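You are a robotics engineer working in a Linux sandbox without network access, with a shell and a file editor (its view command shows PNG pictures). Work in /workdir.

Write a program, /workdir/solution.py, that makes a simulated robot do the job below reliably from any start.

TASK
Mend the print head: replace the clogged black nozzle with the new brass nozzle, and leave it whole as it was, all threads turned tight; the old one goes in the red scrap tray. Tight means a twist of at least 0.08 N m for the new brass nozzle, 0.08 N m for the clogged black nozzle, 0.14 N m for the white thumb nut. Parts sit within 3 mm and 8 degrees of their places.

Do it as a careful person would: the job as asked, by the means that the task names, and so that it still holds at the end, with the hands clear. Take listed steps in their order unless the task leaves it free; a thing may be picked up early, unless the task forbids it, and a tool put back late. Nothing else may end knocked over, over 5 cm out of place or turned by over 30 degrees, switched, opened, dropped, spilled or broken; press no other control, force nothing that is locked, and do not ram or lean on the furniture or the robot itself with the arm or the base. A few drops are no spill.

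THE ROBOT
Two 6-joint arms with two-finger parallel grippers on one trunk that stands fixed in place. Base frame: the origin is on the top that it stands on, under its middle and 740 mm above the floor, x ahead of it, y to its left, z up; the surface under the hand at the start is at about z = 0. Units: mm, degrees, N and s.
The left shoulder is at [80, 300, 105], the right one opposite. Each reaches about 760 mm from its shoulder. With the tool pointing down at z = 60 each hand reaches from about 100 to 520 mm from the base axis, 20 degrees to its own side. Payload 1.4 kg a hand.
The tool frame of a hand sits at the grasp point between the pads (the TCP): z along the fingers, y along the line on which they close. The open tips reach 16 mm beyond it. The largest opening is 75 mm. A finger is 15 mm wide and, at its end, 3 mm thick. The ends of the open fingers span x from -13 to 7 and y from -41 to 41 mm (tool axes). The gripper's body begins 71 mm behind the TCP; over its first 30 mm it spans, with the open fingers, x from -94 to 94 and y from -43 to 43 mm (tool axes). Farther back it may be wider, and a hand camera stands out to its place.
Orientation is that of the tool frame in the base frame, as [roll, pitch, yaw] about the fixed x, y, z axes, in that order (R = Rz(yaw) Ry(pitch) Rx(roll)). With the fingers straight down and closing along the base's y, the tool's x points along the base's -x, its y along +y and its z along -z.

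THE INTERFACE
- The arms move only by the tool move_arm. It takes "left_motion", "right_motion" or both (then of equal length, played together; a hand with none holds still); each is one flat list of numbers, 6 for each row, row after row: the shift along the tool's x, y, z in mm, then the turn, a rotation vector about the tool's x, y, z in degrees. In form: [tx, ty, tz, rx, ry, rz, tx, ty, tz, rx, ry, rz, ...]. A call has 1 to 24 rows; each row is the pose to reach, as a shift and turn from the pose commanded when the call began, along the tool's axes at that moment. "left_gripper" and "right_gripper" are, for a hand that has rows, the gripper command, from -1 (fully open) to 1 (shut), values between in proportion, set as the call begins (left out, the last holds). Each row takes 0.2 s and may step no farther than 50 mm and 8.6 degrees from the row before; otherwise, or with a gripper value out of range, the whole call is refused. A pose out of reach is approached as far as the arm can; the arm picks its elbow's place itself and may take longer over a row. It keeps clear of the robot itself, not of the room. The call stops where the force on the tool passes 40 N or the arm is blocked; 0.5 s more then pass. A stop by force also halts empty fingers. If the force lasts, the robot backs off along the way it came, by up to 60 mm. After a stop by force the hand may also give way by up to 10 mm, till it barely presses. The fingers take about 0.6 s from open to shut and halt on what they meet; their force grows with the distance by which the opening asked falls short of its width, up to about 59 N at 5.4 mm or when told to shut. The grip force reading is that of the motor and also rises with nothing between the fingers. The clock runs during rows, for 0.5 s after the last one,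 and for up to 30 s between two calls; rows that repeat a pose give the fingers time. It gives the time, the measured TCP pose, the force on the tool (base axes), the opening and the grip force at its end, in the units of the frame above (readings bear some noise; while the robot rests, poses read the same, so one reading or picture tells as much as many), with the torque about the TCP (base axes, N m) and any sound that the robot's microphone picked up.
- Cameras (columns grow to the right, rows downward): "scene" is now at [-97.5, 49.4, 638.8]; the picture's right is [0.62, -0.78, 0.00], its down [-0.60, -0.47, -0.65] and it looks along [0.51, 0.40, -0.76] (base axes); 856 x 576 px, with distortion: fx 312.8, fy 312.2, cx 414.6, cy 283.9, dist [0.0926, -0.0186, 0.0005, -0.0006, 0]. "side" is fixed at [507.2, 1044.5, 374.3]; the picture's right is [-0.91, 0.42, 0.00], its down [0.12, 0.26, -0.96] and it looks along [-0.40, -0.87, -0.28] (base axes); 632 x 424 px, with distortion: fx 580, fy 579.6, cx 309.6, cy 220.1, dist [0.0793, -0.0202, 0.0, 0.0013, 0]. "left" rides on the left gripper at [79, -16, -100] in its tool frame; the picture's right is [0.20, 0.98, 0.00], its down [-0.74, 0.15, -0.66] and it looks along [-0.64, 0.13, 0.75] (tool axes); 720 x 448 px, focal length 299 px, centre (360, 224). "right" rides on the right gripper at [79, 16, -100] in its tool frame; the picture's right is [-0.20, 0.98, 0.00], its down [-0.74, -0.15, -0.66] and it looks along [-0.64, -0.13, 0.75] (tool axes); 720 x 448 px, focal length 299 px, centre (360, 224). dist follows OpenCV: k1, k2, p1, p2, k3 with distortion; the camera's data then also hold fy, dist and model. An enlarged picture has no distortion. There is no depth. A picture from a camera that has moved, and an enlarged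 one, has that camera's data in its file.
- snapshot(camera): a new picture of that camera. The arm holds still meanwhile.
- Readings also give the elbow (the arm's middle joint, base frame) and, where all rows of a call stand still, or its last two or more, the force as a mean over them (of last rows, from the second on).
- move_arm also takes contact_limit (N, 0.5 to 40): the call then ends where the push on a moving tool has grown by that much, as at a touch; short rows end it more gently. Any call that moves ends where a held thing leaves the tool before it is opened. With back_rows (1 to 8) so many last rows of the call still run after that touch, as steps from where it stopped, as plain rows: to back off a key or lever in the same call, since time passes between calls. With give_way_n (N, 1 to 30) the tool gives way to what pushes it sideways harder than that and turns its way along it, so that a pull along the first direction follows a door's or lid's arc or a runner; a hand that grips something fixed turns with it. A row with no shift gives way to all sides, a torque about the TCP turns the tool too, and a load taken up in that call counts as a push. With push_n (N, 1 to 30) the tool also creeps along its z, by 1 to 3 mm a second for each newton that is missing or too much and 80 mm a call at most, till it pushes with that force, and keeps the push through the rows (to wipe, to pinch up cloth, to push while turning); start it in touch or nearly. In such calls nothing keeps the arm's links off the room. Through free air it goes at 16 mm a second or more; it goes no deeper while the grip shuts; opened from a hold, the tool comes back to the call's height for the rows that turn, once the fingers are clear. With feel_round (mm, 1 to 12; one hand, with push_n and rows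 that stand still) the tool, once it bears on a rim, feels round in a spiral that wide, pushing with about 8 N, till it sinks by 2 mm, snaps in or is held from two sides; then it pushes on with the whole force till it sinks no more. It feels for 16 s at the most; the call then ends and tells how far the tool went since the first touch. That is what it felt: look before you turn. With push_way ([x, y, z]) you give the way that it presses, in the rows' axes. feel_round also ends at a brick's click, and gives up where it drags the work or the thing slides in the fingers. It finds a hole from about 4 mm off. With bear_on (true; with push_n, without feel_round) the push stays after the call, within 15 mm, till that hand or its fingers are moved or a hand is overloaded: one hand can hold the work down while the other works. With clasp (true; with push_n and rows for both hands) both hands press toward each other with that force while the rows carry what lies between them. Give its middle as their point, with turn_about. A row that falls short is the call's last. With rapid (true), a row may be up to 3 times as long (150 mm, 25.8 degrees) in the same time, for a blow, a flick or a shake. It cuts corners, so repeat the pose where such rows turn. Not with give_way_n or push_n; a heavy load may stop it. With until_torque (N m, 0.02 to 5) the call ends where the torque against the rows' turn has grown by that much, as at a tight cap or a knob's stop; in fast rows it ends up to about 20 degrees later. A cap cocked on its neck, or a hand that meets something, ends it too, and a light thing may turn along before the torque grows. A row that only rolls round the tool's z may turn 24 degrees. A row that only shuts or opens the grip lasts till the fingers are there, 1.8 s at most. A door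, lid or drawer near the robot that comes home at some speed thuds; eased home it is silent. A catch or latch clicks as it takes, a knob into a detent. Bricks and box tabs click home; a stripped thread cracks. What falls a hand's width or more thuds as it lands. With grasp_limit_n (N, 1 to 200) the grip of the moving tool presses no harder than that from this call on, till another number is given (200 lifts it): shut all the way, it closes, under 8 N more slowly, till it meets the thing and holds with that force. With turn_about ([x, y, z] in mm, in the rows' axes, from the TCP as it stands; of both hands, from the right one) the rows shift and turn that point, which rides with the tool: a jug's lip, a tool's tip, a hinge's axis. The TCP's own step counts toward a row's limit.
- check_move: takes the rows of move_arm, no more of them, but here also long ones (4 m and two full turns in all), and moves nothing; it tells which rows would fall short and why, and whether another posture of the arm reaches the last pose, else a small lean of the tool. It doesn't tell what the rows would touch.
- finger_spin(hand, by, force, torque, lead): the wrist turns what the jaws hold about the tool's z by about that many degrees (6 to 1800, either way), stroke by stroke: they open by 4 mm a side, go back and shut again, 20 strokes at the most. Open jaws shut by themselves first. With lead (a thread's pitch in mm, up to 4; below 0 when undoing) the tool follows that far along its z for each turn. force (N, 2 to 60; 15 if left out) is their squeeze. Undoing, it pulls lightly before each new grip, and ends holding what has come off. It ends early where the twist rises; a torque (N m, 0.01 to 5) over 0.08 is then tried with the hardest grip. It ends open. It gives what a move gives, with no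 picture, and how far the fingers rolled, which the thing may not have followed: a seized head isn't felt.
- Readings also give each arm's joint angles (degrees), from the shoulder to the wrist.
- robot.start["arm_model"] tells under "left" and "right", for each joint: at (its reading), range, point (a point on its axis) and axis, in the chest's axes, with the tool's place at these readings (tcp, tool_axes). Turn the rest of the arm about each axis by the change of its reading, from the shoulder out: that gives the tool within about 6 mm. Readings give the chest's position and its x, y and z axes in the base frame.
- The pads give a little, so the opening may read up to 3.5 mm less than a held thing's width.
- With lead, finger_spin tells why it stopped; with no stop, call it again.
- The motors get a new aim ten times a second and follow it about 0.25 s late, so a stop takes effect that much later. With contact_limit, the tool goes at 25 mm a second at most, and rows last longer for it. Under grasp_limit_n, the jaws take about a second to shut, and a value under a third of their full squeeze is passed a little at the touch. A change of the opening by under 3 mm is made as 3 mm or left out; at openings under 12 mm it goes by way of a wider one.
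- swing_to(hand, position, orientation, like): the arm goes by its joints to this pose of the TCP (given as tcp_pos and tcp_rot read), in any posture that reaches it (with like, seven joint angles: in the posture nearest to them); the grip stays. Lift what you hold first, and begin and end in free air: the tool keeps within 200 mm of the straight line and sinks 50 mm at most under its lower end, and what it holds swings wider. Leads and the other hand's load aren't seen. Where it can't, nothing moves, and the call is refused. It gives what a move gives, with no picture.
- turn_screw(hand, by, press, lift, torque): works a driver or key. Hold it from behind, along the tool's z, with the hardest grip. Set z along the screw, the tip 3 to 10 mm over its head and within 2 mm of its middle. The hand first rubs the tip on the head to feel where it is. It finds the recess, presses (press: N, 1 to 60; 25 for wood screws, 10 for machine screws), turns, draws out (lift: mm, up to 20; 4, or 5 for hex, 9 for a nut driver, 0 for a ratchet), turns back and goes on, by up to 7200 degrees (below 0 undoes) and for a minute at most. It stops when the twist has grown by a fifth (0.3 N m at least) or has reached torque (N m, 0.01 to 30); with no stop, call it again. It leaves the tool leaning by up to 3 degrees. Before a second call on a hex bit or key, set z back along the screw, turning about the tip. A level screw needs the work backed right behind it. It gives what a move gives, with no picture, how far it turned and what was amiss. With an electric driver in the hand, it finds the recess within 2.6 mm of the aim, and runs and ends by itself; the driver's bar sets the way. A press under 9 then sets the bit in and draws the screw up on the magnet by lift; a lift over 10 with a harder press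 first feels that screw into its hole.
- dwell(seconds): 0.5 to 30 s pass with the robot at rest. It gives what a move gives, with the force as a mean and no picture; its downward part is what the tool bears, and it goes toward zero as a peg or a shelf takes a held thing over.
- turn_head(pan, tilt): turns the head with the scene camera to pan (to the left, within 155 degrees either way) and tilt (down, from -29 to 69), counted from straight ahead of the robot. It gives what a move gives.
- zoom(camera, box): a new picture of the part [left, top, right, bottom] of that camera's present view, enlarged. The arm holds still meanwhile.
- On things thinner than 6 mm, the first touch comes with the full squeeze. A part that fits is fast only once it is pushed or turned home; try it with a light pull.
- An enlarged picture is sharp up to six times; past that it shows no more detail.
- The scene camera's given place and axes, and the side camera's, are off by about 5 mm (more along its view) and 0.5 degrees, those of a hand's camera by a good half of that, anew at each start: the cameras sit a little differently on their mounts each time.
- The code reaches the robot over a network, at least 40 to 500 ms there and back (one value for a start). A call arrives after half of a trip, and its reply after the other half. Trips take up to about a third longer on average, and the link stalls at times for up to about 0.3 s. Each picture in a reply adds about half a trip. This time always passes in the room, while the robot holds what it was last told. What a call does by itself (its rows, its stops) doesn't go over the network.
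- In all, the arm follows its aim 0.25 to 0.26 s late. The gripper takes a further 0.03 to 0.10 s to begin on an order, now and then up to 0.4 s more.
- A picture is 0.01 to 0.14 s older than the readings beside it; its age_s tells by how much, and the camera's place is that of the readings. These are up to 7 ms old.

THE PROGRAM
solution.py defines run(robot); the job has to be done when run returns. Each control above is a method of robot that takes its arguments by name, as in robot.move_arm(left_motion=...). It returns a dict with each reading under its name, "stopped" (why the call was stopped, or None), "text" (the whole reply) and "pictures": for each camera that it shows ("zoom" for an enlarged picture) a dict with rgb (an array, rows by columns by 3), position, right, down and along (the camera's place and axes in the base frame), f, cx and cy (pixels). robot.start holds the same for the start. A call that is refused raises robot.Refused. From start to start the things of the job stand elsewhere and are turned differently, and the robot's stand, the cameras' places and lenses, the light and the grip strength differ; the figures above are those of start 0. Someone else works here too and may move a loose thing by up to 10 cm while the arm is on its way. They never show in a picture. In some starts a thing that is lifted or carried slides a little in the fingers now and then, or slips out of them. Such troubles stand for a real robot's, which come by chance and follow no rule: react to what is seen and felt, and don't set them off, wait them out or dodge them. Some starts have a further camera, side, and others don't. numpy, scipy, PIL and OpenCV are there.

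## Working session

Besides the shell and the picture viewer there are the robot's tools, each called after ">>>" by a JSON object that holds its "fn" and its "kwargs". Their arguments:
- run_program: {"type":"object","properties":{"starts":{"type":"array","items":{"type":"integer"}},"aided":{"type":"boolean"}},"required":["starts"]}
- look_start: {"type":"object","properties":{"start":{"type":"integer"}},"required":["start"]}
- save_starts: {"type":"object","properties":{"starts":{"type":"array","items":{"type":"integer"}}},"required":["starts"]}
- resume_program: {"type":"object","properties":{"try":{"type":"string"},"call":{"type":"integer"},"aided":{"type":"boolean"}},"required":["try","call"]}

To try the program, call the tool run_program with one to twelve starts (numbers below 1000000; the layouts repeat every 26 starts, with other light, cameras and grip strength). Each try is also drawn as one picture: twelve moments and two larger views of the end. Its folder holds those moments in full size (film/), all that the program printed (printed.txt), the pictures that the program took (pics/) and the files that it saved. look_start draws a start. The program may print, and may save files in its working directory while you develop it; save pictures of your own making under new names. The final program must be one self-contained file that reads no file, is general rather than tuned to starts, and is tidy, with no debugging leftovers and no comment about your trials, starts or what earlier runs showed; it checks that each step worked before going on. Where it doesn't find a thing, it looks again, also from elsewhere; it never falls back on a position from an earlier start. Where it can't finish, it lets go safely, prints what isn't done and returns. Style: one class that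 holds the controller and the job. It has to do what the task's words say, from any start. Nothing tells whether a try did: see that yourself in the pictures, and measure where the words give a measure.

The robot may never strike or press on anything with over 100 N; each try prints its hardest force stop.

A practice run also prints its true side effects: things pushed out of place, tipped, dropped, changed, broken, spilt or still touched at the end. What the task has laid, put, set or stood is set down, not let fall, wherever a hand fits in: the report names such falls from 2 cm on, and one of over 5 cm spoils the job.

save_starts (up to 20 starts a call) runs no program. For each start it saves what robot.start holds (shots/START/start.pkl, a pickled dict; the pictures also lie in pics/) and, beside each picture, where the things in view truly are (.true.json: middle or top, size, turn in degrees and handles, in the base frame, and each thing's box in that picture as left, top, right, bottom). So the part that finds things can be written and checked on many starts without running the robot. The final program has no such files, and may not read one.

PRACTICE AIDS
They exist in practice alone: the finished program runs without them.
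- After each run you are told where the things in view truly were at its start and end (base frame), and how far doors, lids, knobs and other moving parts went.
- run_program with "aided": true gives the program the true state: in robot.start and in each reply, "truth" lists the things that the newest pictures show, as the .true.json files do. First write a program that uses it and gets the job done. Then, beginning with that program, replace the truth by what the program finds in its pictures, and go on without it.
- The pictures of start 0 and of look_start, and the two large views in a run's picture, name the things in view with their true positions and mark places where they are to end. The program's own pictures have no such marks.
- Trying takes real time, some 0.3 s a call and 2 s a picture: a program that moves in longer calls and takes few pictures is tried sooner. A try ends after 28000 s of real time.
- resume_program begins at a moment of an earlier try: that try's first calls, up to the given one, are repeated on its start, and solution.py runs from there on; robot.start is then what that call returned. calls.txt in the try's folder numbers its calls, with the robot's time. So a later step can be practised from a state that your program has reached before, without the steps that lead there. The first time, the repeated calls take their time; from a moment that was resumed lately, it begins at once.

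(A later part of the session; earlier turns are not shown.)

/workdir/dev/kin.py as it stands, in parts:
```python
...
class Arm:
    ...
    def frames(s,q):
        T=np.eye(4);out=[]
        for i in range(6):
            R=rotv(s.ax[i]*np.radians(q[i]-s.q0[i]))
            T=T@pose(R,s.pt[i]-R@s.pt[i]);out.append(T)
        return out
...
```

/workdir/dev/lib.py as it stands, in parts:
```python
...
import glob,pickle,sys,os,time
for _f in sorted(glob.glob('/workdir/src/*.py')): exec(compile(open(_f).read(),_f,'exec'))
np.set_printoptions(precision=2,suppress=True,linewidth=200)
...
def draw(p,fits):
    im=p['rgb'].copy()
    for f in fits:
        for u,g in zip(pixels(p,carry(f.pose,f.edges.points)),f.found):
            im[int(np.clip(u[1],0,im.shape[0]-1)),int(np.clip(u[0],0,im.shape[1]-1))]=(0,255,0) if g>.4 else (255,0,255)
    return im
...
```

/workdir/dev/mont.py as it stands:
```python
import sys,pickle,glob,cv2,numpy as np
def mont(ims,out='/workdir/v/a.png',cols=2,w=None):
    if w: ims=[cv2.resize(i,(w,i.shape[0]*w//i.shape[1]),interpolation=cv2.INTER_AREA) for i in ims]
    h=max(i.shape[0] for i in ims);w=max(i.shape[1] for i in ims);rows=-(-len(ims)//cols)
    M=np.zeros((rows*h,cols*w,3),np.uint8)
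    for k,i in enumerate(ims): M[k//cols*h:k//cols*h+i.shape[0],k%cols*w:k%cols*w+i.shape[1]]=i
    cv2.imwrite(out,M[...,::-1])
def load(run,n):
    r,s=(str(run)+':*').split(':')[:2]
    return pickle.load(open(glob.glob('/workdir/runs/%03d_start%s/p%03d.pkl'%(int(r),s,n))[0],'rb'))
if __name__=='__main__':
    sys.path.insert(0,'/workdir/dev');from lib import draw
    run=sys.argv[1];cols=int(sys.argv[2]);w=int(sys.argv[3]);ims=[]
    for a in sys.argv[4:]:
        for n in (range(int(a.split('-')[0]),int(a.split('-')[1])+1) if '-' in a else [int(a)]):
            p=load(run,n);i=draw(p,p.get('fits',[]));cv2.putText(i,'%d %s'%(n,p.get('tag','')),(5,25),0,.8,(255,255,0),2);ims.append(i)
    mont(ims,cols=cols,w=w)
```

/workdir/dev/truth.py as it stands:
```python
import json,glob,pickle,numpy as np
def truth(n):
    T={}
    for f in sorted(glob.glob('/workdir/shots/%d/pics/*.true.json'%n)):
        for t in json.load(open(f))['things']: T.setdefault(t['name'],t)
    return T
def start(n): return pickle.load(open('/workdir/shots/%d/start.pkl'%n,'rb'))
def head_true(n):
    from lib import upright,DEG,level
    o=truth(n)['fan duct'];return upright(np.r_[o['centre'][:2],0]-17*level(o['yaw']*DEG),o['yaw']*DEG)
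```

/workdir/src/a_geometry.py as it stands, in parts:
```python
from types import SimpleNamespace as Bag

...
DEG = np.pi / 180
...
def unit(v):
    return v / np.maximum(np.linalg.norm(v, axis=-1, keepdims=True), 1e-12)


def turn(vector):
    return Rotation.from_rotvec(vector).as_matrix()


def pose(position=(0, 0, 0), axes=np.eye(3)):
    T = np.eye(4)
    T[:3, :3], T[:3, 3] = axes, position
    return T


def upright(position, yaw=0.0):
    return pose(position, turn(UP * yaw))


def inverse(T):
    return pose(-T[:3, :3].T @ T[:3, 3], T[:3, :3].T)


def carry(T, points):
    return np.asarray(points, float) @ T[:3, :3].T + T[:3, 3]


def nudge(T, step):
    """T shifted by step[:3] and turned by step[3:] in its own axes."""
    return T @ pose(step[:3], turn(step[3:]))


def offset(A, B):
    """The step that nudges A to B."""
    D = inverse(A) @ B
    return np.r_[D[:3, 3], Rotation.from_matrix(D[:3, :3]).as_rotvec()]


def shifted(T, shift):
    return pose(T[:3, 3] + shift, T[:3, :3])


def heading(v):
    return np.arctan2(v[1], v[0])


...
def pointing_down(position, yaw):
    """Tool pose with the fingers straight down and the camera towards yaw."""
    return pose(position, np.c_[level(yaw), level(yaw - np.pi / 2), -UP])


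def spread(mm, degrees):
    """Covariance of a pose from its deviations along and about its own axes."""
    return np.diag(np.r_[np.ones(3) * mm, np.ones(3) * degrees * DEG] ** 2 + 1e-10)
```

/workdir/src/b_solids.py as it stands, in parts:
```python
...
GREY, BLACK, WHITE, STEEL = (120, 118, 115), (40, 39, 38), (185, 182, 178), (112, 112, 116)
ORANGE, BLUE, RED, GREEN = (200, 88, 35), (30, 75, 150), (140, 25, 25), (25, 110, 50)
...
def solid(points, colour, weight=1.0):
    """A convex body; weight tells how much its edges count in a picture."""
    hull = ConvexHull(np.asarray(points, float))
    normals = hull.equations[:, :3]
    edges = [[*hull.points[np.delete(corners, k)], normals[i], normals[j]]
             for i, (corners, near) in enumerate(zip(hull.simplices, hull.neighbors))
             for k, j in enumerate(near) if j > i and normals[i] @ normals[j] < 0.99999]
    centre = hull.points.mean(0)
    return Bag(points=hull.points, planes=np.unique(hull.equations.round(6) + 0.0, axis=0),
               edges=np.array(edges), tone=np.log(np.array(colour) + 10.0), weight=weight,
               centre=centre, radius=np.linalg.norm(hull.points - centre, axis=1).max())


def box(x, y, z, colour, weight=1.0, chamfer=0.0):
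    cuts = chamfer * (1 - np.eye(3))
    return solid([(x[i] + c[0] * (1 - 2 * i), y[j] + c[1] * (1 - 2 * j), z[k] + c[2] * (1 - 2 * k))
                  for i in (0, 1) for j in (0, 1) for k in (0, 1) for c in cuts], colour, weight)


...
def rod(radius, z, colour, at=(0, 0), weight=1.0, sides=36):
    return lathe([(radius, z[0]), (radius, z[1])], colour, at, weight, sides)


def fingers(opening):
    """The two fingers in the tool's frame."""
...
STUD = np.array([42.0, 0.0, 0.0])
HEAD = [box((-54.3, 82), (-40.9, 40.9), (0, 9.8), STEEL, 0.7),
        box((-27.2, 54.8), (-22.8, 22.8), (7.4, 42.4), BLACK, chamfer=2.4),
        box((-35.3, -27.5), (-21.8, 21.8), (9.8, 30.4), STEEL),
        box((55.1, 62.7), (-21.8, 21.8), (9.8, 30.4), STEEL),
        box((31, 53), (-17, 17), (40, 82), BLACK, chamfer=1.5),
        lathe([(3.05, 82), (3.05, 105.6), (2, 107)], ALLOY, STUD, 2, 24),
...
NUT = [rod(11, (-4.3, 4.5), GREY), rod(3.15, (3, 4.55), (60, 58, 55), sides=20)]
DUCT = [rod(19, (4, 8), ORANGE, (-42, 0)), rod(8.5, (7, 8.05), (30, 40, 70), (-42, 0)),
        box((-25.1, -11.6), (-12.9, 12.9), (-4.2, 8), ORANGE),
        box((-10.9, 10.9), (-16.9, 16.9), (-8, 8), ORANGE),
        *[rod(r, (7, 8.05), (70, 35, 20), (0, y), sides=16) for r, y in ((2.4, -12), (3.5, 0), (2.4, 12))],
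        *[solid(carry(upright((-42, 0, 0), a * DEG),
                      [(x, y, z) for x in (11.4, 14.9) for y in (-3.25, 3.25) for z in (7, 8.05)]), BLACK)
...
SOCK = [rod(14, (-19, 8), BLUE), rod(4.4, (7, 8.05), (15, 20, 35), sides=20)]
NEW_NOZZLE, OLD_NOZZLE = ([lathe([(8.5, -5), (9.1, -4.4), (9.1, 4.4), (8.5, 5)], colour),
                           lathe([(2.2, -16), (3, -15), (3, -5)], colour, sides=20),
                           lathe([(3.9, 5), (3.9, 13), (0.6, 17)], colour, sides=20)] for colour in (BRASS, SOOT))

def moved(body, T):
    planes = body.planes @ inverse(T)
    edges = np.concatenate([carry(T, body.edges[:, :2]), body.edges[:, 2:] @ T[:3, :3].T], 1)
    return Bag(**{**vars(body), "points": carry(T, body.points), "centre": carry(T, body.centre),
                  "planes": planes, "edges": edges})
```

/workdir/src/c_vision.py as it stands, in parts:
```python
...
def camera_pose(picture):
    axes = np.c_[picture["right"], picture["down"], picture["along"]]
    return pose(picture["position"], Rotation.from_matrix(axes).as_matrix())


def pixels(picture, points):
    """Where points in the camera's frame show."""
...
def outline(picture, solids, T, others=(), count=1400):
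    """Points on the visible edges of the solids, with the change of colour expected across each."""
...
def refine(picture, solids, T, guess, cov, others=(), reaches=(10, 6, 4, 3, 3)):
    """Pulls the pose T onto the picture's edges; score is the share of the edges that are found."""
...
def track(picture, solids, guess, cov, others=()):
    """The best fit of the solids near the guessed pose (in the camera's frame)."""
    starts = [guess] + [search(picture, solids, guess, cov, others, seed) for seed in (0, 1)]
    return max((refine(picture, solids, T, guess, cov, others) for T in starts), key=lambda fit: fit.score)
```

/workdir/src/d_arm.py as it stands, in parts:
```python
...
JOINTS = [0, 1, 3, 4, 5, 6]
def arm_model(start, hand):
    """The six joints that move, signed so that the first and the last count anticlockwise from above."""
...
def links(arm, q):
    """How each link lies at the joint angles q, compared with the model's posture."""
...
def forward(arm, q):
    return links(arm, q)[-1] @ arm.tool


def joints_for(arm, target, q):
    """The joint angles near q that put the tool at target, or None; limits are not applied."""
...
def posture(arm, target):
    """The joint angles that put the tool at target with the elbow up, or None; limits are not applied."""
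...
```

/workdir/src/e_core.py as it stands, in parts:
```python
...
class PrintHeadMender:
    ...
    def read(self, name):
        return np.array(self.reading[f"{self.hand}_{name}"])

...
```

View /workdir/v/a.png

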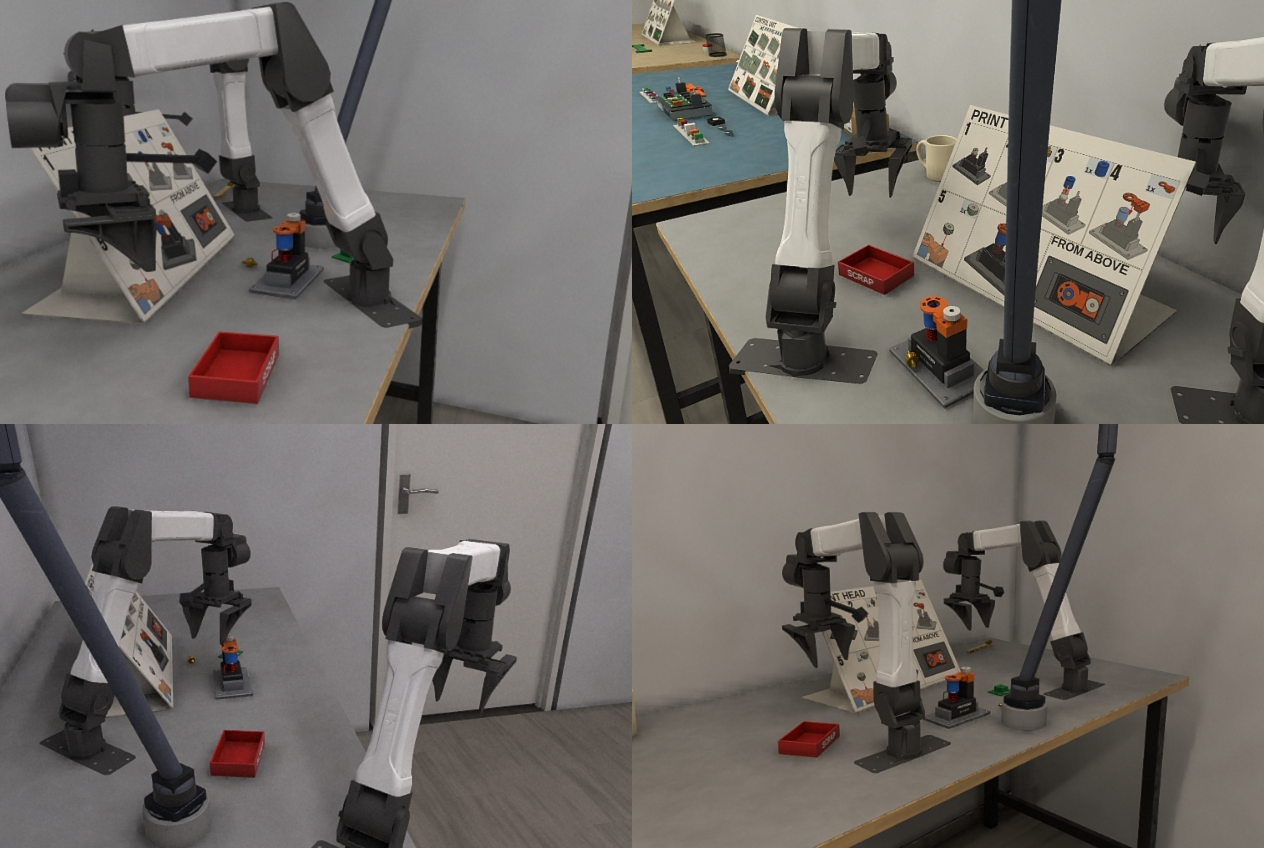

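```bash
cd /workdir; python3 - <<'E'
import re
s=open('src/a_geometry.py').read()
s+='''

def within(cov, T):
    """A covariance given in the outer axes, in the axes of the pose T."""
    R = np.kron(np.eye(2), T[:3, :3])
    return R.T @ cov @ R
'''
s=s.replace('from types import SimpleNamespace as Bag','from itertools import product\nfrom types import SimpleNamespace as Bag')
open('src/a_geometry.py','w').write(s)

s=open('src/b_solids.py').read()
s=s.replace('''    centre = hull.points.mean(0)
    return Bag(points=hull.points, planes=np.unique(hull.equations.round(6) + 0.0, axis=0),
''','''    centre, planes = hull.points.mean(0), np.unique(hull.equations.round(6) + 0.0, axis=0)
    sides = np.vstack([unit(np.array([v for v in product((-1.0, 0, 1), repeat=3) if any(v)])),
                       planes[:8 if len(planes) <= 8 else 0, :3]])
    return Bag(points=hull.points, planes=planes, fence=np.c_[sides, -(hull.points @ sides.T).max(0)],
''')
s=s.replace('''    planes = body.planes @ inverse(T)
    edges''','''    edges''').replace('''"planes": planes, "edges": edges})''','''"planes": body.planes @ inverse(T), "fence": body.fence @ inverse(T), "edges": edges})''')
s=s.replace('''

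def moved(''','''
TRAY = [box((-55, 55), (-40, 40), (0, 4), RED),
        *[box(x, (-40, 40), (4, 28), RED) for x in ((-55, -50), (50, 55))],
        *[box((-50, 50), y, (4, 28), RED) for y in ((-40, -35), (35, 40))]]
STAND = [box((-28, 28), (-22, 22), (0, 17), GREEN)]
LEAFLET = [solid([(x, y, z) for x in (-210, 210) for y, z in ((-97, 0), (97, 0), (60, 265))], WHITE)]
MAST = [rod(48, (0, 45), GREY), rod(36, (45, 105), BLACK),
        solid([(x + dx, dy, z) for x, z in ((0, 100), (-170, 520)) for dx in (-24, 24) for dy in (-22, 22)], BLACK)]


def moved(''')
open('src/b_solids.py','w').write(s)

s=open('src/d_arm.py').read()
s+='''

def hand_balls(opening, camera):
    """Balls (x, y, z, radius) that fill the hand, in the tool's frame, roomier away from the tips."""
    balls = [(x, y, -92, 27) for x in (-75, -44, -12) for y in (-20, 20)]
    balls += [(-44, 0, -130, 36), (-44, 0, -170, 42), (*camera, 16), (*camera * [0.65, 0.6, 1.05], 13),
              (*camera * [0.3, 0.2, 1.1], 13)]
    for z in (12.2, 9, 5, 0, -6, -13, -21, -30, -40, -52, -63):
        back, r = (np.interp(z, (-70, -36, -12.4, 14.3), v) for v in ((-95, -47, -28, -6), (13.5, 8.8, 4, 1.8)))
        balls += [(x, side * (opening / 2 + r), z, r) for x in np.linspace(back + r, 6.4 - r, 5) for side in (-1, 1)]
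    balls = np.array(balls, float)
    balls[:, 3] += 0.04 * (12 - balls[:, 2])
    return balls


def arm_balls(arm, frames):
    """Balls that fill an arm from its foot to its wrist; the first two are the foot, the next five the upper arm."""
    foot, shoulder, elbow, wrist, motor, _ = np.einsum("kij,kj->ki", frames[:, :3, :3], arm.points) + frames[:, :3, 3]
    return np.array([(*foot[:2], 30, 42), (*shoulder, 50),
                     *[(*shoulder + t * (elbow - shoulder), 45) for t in (0.2, 0.4, 0.6, 0.8, 1)],
                     *[(*elbow + t * (wrist - elbow), 48) for t in (0.2, 0.4, 0.6, 0.8, 1)], (*motor, 48)])


def ball_gap(a, b):
    return (np.linalg.norm(a[:, None, :3] - b[:, :3], axis=2) - a[:, 3:] - b[:, 3]).min()
'''
open('src/d_arm.py','w').write(s)

s=open('dev/lib.py').read()
s=s.replace("for _f in sorted(glob.glob('/workdir/src/*.py')): exec(compile(open(_f).read(),_f,'exec'))",
"""import linecache
_src=''.join(open(_f).read() for _f in sorted(glob.glob('/workdir/src/*.py')))
linecache.cache['ALL']=(len(_src),None,_src.splitlines(True),'ALL')
exec(compile(_src,'ALL','exec'))""")
open('dev/lib.py','w').write(s)
E
cat > /tmp/l.py <<'E'
import sys;sys.path.insert(0,'/workdir/dev')
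from lib import *
from truth import *
from mont import mont
ims=[]
for n in (0,7,24,4):
    p=start(n)['pictures']['side'];t=truth(n);C=inverse(camera_pose(p));fits=[]
    for S,T in ((MAST,np.eye(4)),(LEAFLET,upright(t['print head leaflet']['centre'][:2]+[0],t['print head leaflet']['yaw']*DEG)),(TRAY,upright(t['red scrap tray']['centre'][:2]+[0],t['red scrap tray']['yaw']*DEG))):
        e=outline(p,S,C@T);fits.append(Bag(pose=C@T,edges=e,found=np.ones(len(e.points))))
    im=draw(p,fits);s=start(n)
    for h in ('left','right'):
        a=arm_model(s,h);fr=links(a,a.zero);B=hand_balls(75,np.array([79,-16 if h=='left' else 16,-100.]));B[:,:3]=carry(a.tool,B[:,:3]);B=np.vstack([B,arm_balls(a,fr)])
        X=carry(C,B[:,:3])
        for u,r in zip(pixels(p,X),B[:,3]*p['f']/X[:,2]): cv2.circle(im,(int(u[0]),int(u[1])),int(r),(255,255,0),1)
    ims.append(im)
mont(ims,cols=2)
E
python3 /tmp/l.py
```

```text
(no output)
```

View /workdir/v/a.png

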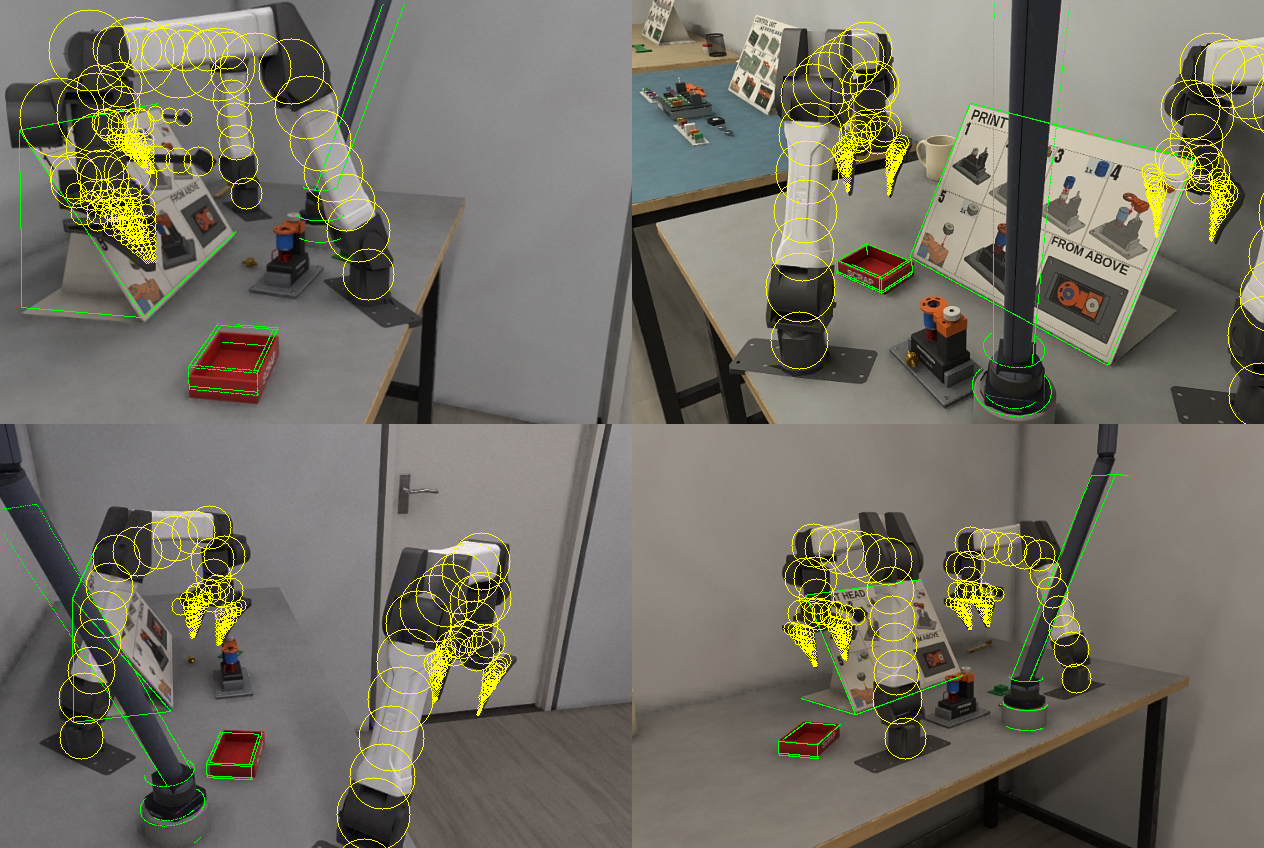

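```bash
cd /workdir; python3 - <<'E'
s=open('src/b_solids.py').read()
s=s.replace("(-170, 520)","(-150, 520)")
open('src/b_solids.py','w').write(s)
s=open('src/d_arm.py').read()
s=s.replace("(*motor, 48)])","\n                     (*motor, 48), (*motor + 45 * frames[4, :3, :3] @ arm.ways[4], 42)])").replace(", \n",",\n")
open('src/d_arm.py','w').write(s)
E
cat > src/e_core.py <<'E'

# ---------------------------------------------------------------- the parts of the job

# seat: where it belongs on the head. rest: how it stands on the table. width, depth, squeeze: how it is gripped.
# clear, inside: heights over the seat at which it is just free of the head, and safely entered.
# tight: the twist that its thread needs.
PARTS = {
    "thumb nut": Bag(shape=NUT, seat=pose(STUD + 106.5 * UP), rest=pose(8.5 * UP), round=True,
                     width=22, depth=8.5, squeeze=30, clear=9, inside=7.3, tight=0.14),
    "fan duct": Bag(shape=DUCT, seat=pose(STUD + 90 * UP), rest=pose(10.3 * UP, turn([0, -13.5 * DEG, 0])),
                    round=False, width=34, depth=9, squeeze=30, clear=25, inside=3, tight=None),
    "heater sock": Bag(shape=SOCK, seat=pose(85 * UP), rest=pose(19 * UP), round=True,
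                       width=28, depth=8, squeeze=35, clear=36, inside=12, tight=None),
    "old nozzle": Bag(shape=OLD_NOZZLE, seat=pose(85 * UP), rest=pose(16 * UP), round=True,
                      width=18, depth=12, squeeze=30, clear=11, inside=7.5, tight=0.08),
    "new nozzle": Bag(shape=NEW_NOZZLE, seat=pose(85 * UP), rest=pose(16 * UP), round=True,
                      width=18, depth=12, squeeze=30, clear=11, inside=7.5, tight=0.08)}
SHAPES = {"tray": TRAY, "stand": STAND, "leaflet": LEAFLET, **{name: part.shape for name, part in PARTS.items()}}
PITCH, ROLL = 1.0, 105 * DEG

# Parts of the estimate: the joints' constant errors, their play, the hand camera's seat, the print head.
BIAS, PLAY, MOUNT, PLACE = slice(0, 6), slice(6, 12), slice(12, 18), slice(18, 24)
PLAY_SIZE = np.array([0.15, 0.12, 0.12, 0.3, 0.3, 0.4]) * DEG
LAG = np.array([0.1, 0.12, 0.15, 0.4, 0.5, 0.6]) * DEG


class Mishap(Exception):
    """A step did not work."""


class PrintHeadMender:
    def __init__(self, robot):
        self.robot = robot
        self.start = robot.start
        self.reading = robot.start
        self.random = np.random.default_rng(0)
        self.fitted = {"old nozzle": 0.0, "heater sock": 0.0, "fan duct": 0.0, "thumb nut": 0.0}
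        self.loose = {}
        self.held = self.in_hand = None

    # ------------------------------------------------------------ readings and the estimate

    def choose_hand(self, head):
        self.hand, other = ("left", "right") if head[1, 3] > 0 else ("right", "left")
        self.arm, idle = arm_model(self.start, self.hand), arm_model(self.start, other)
        self.idle = np.vstack([arm_balls(idle, links(idle, idle.zero)), (*carry(idle.tool, (-10, 0, -70)), 105)])
        self.lens = self.start["pictures"][self.hand]
        self.mount_read = inverse(self.read_pose(self.start)) @ camera_pose(self.lens)
        self.head_guess = head
        self.state = np.zeros(24)
        self.cov = np.diag(np.r_[np.array([1.2, 1.2, 1.2, 2.5, 2.5, 2.5]) * DEG, PLAY_SIZE,
                                 [2.6] * 3, [0.4 * DEG] * 3, 7, 7, 0.3, 0.1 * DEG, 0.1 * DEG, 3 * DEG] ** 2)
        self.q = self.arm.zero
        self.note_pose(self.read_pose(self.reading))
        self.aim, self.aim_doubt, self.touching = self.q, 0.5, False

    def read(self, name):
        return np.array(self.reading[f"{self.hand}_{name}"])

    def read_pose(self, reply):
        axes = Rotation.from_euler("xyz", reply[f"{self.hand}_tcp_rot"], degrees=True).as_matrix()
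        return pose(reply[f"{self.hand}_tcp_pos"], axes)

    def note_pose(self, tool):
        """Takes a pose as the motors read it; the further a joint went, the less its error is known."""
        angles = self.read("joint angles")[JOINTS] * self.arm.signs * DEG
        q = joints_for(self.arm, tool, angles)
        q = angles if q is None else q
        travel = np.abs(q - self.q)
        keep = np.ones(24)
        keep[PLAY] = np.exp(-0.1 - travel / (2 * DEG))
        self.state *= keep
        self.cov *= np.outer(keep, keep)
        self.cov[PLAY, PLAY] += np.diag(PLAY_SIZE ** 2 * (1 - keep[PLAY] ** 2))
        self.cov[BIAS, BIAS] += np.diag((0.3 * DEG) ** 2 * travel * [0.2, 1, 1, 1, 0.5, 0.2])
        self.q = q

    def call(self, control, **arguments):
        reply = getattr(self.robot, control)(**arguments)
        if "left_tcp_pos" in reply:
            self.reading = reply
            self.note_pose(self.read_pose(reply))
        return reply

    def error(self):
        return self.state[BIAS] + self.state[PLAY]

    def tool(self, state=None):
        state = self.state if state is None else state
        return forward(self.arm, self.q + state[BIAS] + state[PLAY])

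    def mount(self, state=None):
        return nudge(self.mount_read, (self.state if state is None else state)[MOUNT])

    def eye(self, state=None):
        return self.tool(state) @ self.mount(state)

    def head(self, state=None):
        return nudge(self.head_guess, (self.state if state is None else state)[PLACE])

    def seat(self, name, height=0.0):
        return shifted(self.head() @ PARTS[name].seat, UP * height)

    def where(self, name):
        if name == self.held:
            return self.tool() @ self.in_hand
        return self.seat(name, self.fitted[name]) if name in self.fitted else self.loose[name]

    def head_solids(self, but=None):
        return HEAD + [moved(s, shifted(PARTS[name].seat, UP * height))
                       for name, height in self.fitted.items() if name != but for s in SHAPES[name]]

    def things(self, but=None):
        """What stands on the table, as (solids, pose)."""
        return [(self.head_solids(but), self.head())] + [(SHAPES[n], T) for n, T in self.loose.items() if n != but]

    # ------------------------------------------------------------ looking with the hand camera

    def picture(self, points, margin=10.0):
        """An enlarged picture of the hand camera that takes in the points."""
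        size = np.array(self.lens["rgb"].shape[1::-1])
        X = carry(inverse(self.eye()), np.atleast_2d(points))
        uv = np.clip(pixels(self.lens, X), 0, size)
        half = (np.ptp(uv, axis=0) / 2 + margin * self.lens["f"] / max(X[:, 2].mean(), 50)) / size
        half = np.clip(half.max(), 0.09, 0.49) * size
        middle = np.clip((uv.min(0) + uv.max(0)) / 2, half, size - half)
        corners = [int(v) for v in np.r_[middle - half, middle + half]]
        picture = self.call("zoom", camera=self.hand, box=corners)["pictures"]["zoom"]
        self.note_pose(camera_pose(picture) @ inverse(self.mount_read))
        return picture

    def in_view(self, but=None):
        """All that the hand camera may see, as (solids, pose in the camera)."""
        things = [(fingers(self.read("grip_width")), self.tool())] + self.things(but)[but == "head":]
        if self.held not in (None, but):
            things.append((SHAPES[self.held], self.where(self.held)))
        return [(solids, inverse(self.eye()) @ T) for solids, T in things]

    def measure(self, picture, solids, predict, own_cov, others, least=0.35):
        """Fits the solids near predict(state), their pose in the camera, and learns from a good fit."""
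        guess = predict(self.state)
        H = np.stack([offset(guess, predict(self.state + 1e-5 * e)) / 1e-5 for e in np.eye(24)], 1)
        cov = H @ self.cov @ H.T + own_cov
        fit = track(picture, solids, guess, 2 * cov + spread(0.5, 0.3), others)
        fit.good = fit.score >= least
        if fit.good:
            seen = refine(picture, solids, fit.pose, guess, cov, others, (3, 3))
            gain = np.linalg.inv(cov)
            miss = gain @ offset(guess, seen.pose)
            gain = gain - gain @ np.linalg.inv(gain + seen.info) @ gain
            self.state = self.state + self.cov @ H.T @ miss
            self.cov = self.cov - self.cov @ H.T @ gain @ H @ self.cov
            fit.pose = seen.pose
        return fit

    def see_fingers(self):
        opening = float(self.read("grip_width"))
        corners = [(0, y * (opening / 2 + 8), z) for y in (-1, 1) for z in (16, -22)]
        return self.measure(self.picture(carry(self.tool(), corners), 6), fingers(opening),
                            lambda state: inverse(self.mount(state)), spread(0.1, 0.1), ()).good

    def see_head(self):
        """Takes a picture of the print head and brings the estimate up to date; gives the picture."""
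        corners = [(x, y, 30) for x in (-30, 60) for y in (-25, 25)] + [(-20, 0, 110), (55, 0, 115)]
        points = carry(self.head(), corners)
        picture = self.picture(np.vstack([points, self.tool()[:3, 3]]) if self.held else points, 14)
        fit = self.measure(picture, self.head_solids(), lambda state: inverse(self.eye(state)) @ self.head(state),
                           spread(0.05, 0.05), self.in_view("head"))
        if not fit.good:
            raise Mishap("the print head is not seen where it should be")
        return picture

    def doubt(self, name, T, mm, degrees):
        """The covariance of a thing's pose T from deviations in the outer axes; a round thing's spin is left out."""
        cov = within(spread(mm, degrees), T)
        if name in PARTS and PARTS[name].round:
            cov[5], cov[:, 5], cov[5, 5] = 0, 0, 1e-10
        return cov

    def see_fitted(self, name, doubt=2.0):
        """Measures how high a part on the print head stands over its seat."""
        picture, T = self.see_head(), self.where(name)
        fit = track(picture, SHAPES[name], inverse(self.eye()) @ T,
                    self.doubt(name, T, (0.3, 0.3, doubt), 1.0), self.in_view(name))
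        self.note_fit(picture, fit)
        if fit.score < 0.25:
            raise Mishap(f"the {name} is not seen on the print head")
        self.fitted[name] = (self.eye() @ fit.pose - self.seat(name))[2, 3]
        return self.fitted[name]

    def see_held(self, picture=None):
        """Measures how the part lies in the fingers."""
        picture = picture or self.picture(self.where(self.held)[:3, 3], 45 if self.held == "fan duct" else 28)
        fit = track(picture, SHAPES[self.held], inverse(self.mount()) @ self.gripped,
                    self.doubt(self.held, self.gripped, (2, 0.4, 2), (1.5, 4, 1.5)), self.in_view(self.held))
        self.note_fit(picture, fit)
        if fit.score >= 0.25:
            self.in_hand = self.mount() @ fit.pose

    def see_loose(self, name, mm=4.0, degrees=8.0):
        """Measures a thing that lies near where it was last seen; tells whether it is there."""
        T = self.loose[name]
        picture = self.picture(carry(T, np.vstack([s.points for s in SHAPES[name]])), 14 + 2 * mm)
        fit = self.measure(picture, SHAPES[name], lambda state: inverse(self.eye(state)) @ T,
                           self.doubt(name, T, (mm, mm, 0.5), (1, 1, degrees)), self.in_view(name))
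        if fit.good:
            step = offset(T, self.eye() @ fit.pose).reshape(2, 3) @ T[:3, :3].T
            self.loose[name] = pose(T[:3, 3] + step[0] * [1, 1, 0], turn(step[1] * UP) @ T[:3, :3])
        return fit.good

    def note_fit(self, picture, fit):
        pass

    # ------------------------------------------------------------ keeping clear of things

    def room(self, opening=None, but=None, load=True):
        """A function that tells how far the arm and its load keep from all else at given joint angles."""
        fences = [s.fence @ inverse(T) for solids, T in self.things(but) + [(MAST, np.eye(4))] for s in solids]
        fences.append(np.array([[0, 0, 1.0, 0]]))
        planes, starts = np.vstack(fences), np.cumsum([0] + [len(f) for f in fences[:-1]])
        hand = hand_balls(self.read("grip_width") if opening is None else opening, self.mount()[:3, 3])
        if self.held and load:
            points = carry(self.in_hand, np.vstack([s.points[::1 + len(s.points) // 24] for s in SHAPES[self.held]]))
            hand = np.vstack([hand, np.c_[points, np.zeros(len(points))]])

        def gap(q):
            frames = links(self.arm, q)
            limbs = arm_balls(self.arm, frames)
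            balls = np.vstack([np.c_[carry(frames[-1] @ self.arm.tool, hand[:, :3]), hand[:, 3]], limbs[2:]])
            gaps = np.maximum.reduceat(balls[:, :3] @ planes[:, :3].T + planes[:, 3], starts, axis=1)
            return min((gaps - balls[:, 3:]).min(), ball_gap(balls, self.idle),
                       ball_gap(balls[:len(hand)], limbs[:7]) + 10)
        return gap

    def leeway(self, q):
        """How far the joints are from their limits, in degrees."""
        return -90 if q is None else np.abs(self.arm.limits[1] - self.arm.limits[0]).min() * 0 + np.minimum(
            q - self.error() - self.arm.limits[0], self.arm.limits[1] - q + self.error()).min() / DEG

    def best(self, choices, gap, hover=0.0):
        """Of (cost, tool pose, ...) choices, the cheapest that the arm reaches with room to spare, or None."""
        rated = []
        for choice in sorted(choices, key=lambda choice: choice[0]):
            if rated and choice[0] >= min(rating for rating, _ in rated):
                break
            low = posture(self.arm, choice[1])
            if self.leeway(low) > 3 and gap(low) > -0.5:
                high = joints_for(self.arm, shifted(choice[1], UP * hover), low)
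                if self.leeway(high) > 0 and gap(high) > 0:
                    spare = min(self.leeway(low), self.leeway(high) + 3)
                    rated.append((choice[0] + 3 / (1 + gap(low)) + 8 / (1 + gap(high)) + 8 / spare, choice))
        return min(rated, key=lambda rating: rating[0])[1] if rated else None

    def route(self, goal):
        """Corners of a way in joint angles from here to goal that keeps clear of things."""
        here, gap = self.q + self.error(), self.room()
        ends = [(q, gap(q)) for q in (here, goal)]

        def length(a, b):
            return np.linalg.norm((b - a) * [350, 350, 350, 200, 200, 80])

        def is_free(corners):
            for a, b in zip(corners, corners[1:]):
                t = 0.0
                while t < 1:
                    q = a + t * (b - a)
                    spare = gap(q) - min(18, *(g - 1.5 + 0.06 * length(q, end) for end, g in ends))
                    if spare < 0:
                        return False
                    t += (spare + 4) / max(length(a, b), 1)
            return True

        ways = [[here, goal]]
        for width in np.linspace(0.1, 0.8, 1500):
            shares = np.sort(self.random.random(self.random.integers(1, 3)))[:, None]
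            swerve = width * self.random.normal(size=6) * [0.5, 1, 1, 0.7, 0.5, 0.5]
            corners = here + shares * (goal - here) + swerve + 0.4 * width * self.random.normal(size=(len(shares), 6))
            ways.append([here, *np.clip(corners, *(self.arm.limits + self.error() + [[0.02], [-0.02]])), goal])
        for way in sorted(ways, key=lambda way: sum(map(length, way, way[1:]))):
            if is_free(way):
                return [(length(a, b), a, b) for a, b in zip(way, way[1:])]
        raise Mishap("no free way for the arm is found")

    # ------------------------------------------------------------ moving

    def send(self, aims, grip=None, **options):
        """Gives the arm these joint aims, a row each; tells whether it went through without a stop."""
        most, queue = np.array([48, 8.3 * DEG]) * (3 if options.get("rapid") else 1), []
        for a, b in zip([self.aim, *aims], aims):
            step = np.linalg.norm(offset(forward(self.arm, a), forward(self.arm, b)).reshape(2, 3), axis=1)
            queue += list(np.linspace(a, b, int((step / most).max()) + 2)[1:])
        if grip is not None:
            options[f"{self.hand}_gripper"] = float(np.clip(1 - grip / 37.5, -1, 1))
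        for k in range(0, len(queue), 24):
            rows = [offset(forward(self.arm, self.aim), forward(self.arm, q)) for q in queue[k:k + 24]]
            options[f"{self.hand}_motion"] = [float(v) for row in rows for v in np.r_[row[:3], row[3:] / DEG]]
            stopped = self.call("move_arm", **options)["stopped"]
            self.aim = queue[k:k + 24][-1]
            if stopped or "push_n" in options:
                self.aim, self.aim_doubt = self.q, 10.0
            if self.held and self.read("grip_width") < 0.6 * PARTS[self.held].width:
                raise Mishap(f"the {self.held} slipped out of the fingers")
            if stopped:
                return False
        return True

    def follow(self, path, **options):
        """Takes the true joints along path, aiming ahead of each by what its friction holds back."""
        last, lead, aims = self.q, np.clip(self.aim - self.q, -LAG, LAG), []
        for q in np.array(path) - self.error():
            lead, last = np.clip(lead + 3 * (q - last), -LAG, LAG), q
            aims.append(q + lead)
        done = self.send(aims, **options)
        if done and not self.touching:
            share = self.aim_doubt / (self.aim_doubt + 1)
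            self.aim = self.aim + share * (self.q + lead - self.aim)
            self.aim_doubt = (1 - share) * self.aim_doubt + 0.1
        return done

    def go(self, target):
        """Travels to a tool pose, round whatever is in the way."""
        goal = posture(self.arm, target)
        goal = np.clip(goal, *(self.arm.limits + self.error() + [[0.01], [-0.01]]))
        path = []
        for length, a, b in self.route(goal):
            t = np.linspace(0, 1, int(max(length / 32, np.abs(b - a).max() / (6 * DEG))) + 4)[1:, None]
            path += list(a + (t - 0.1 * np.sin(2 * np.pi * t)) * (b - a))
        if not self.follow(path):
            raise Mishap("the arm was stopped on its way")

    def move(self, target, pace=25.0, turning=7.0, **options):
        """Takes the tool straight to target, in steps of pace mm and turning degrees at most."""
        here, a, b = self.tool(), self.q + self.error(), posture(self.arm, target)
        swing = max(np.abs(b - a).max(), np.linalg.norm(offset(here, target)[3:]))
        n = int(np.ceil(max(np.linalg.norm(target[:3, 3] - here[:3, 3]) / pace, swing / (turning * DEG), 1)))
        return self.follow([joints_for(self.arm, pose((here + t * (target - here))[:3, 3], forward(self.arm, q)[:3, :3]), q)
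                            for t in np.arange(1, n + 1) / n for q in [a + t * (b - a)]], **options)

    def aimed(self):
        return forward(self.arm, self.aim + self.error())

    def steer(self, poses, **options):
        """Aims the true tool at the poses, a row each, with no allowance for friction."""
        aims = [joints_for(self.arm, T, self.aim + self.error()) - self.error() for T in poses]
        return self.send(list(np.clip(aims, *(self.arm.limits + [[0.005], [-0.005]]))), **options)

    def sink(self, depth, pace=1.5, **options):
        """Lowers the aim straight down, or raises it."""
        start, n = self.aimed(), int(abs(depth) / pace) + 1
        return self.steer([shifted(start, -UP * depth * k / n) for k in range(1, n + 1)], **options)

    def line_up(self, goal, look, mm):
        """Comes down to goal() again and again, always the same way so that friction repeats itself,
        and takes out the error that look() shows."""
        for _ in range(6):
            aimed = goal() @ inverse(self.tool()) @ self.aimed()
            aside = unit(np.cross(UP, aimed[:3, 3] - self.arm.points[0]))
            self.steer([shifted(aimed, UP * h + aside * a) for h, a in
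                        ((7, 1), (7, 2.5), (5.6, 2), (4.2, 1.2), (2.8, 0.4), (1.4, 0), (0, 0))])
            look()
            miss = (goal() - self.tool())[:3, 3]
            if np.linalg.norm(miss[:2]) < mm and abs(miss[2]) < 2 * mm:
                break

    def set_grip(self, opening, force=None):
        return self.send([self.aim], opening, **({} if force is None else {"grasp_limit_n": force}))

    def rolled(self, position, roll):
        """The tool pose that points down at position with the last joint at roll."""
        yaw = heading(self.arm.points[0] - position) + roll
        for _ in range(4):
            yaw += roll - (posture(self.arm, pointing_down(position, yaw)) - self.error())[5]
        return pointing_down(position, yaw)
E
python3 - <<'E'
s=open('/workdir/src/e_core.py').read()
s=s.replace('''        return -90 if q is None else np.abs(self.arm.limits[1] - self.arm.limits[0]).min() * 0 + np.minimum(
            q - self.error() - self.arm.limits[0], self.arm.limits[1] - q + self.error()).min() / DEG
''','''        return -90 if q is None else ((self.arm.limits + self.error() - q) * [[-1], [1]]).min() / DEG
''')
open('/workdir/src/e_core.py','w').write(s)
E
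```

```text
(no output)
```

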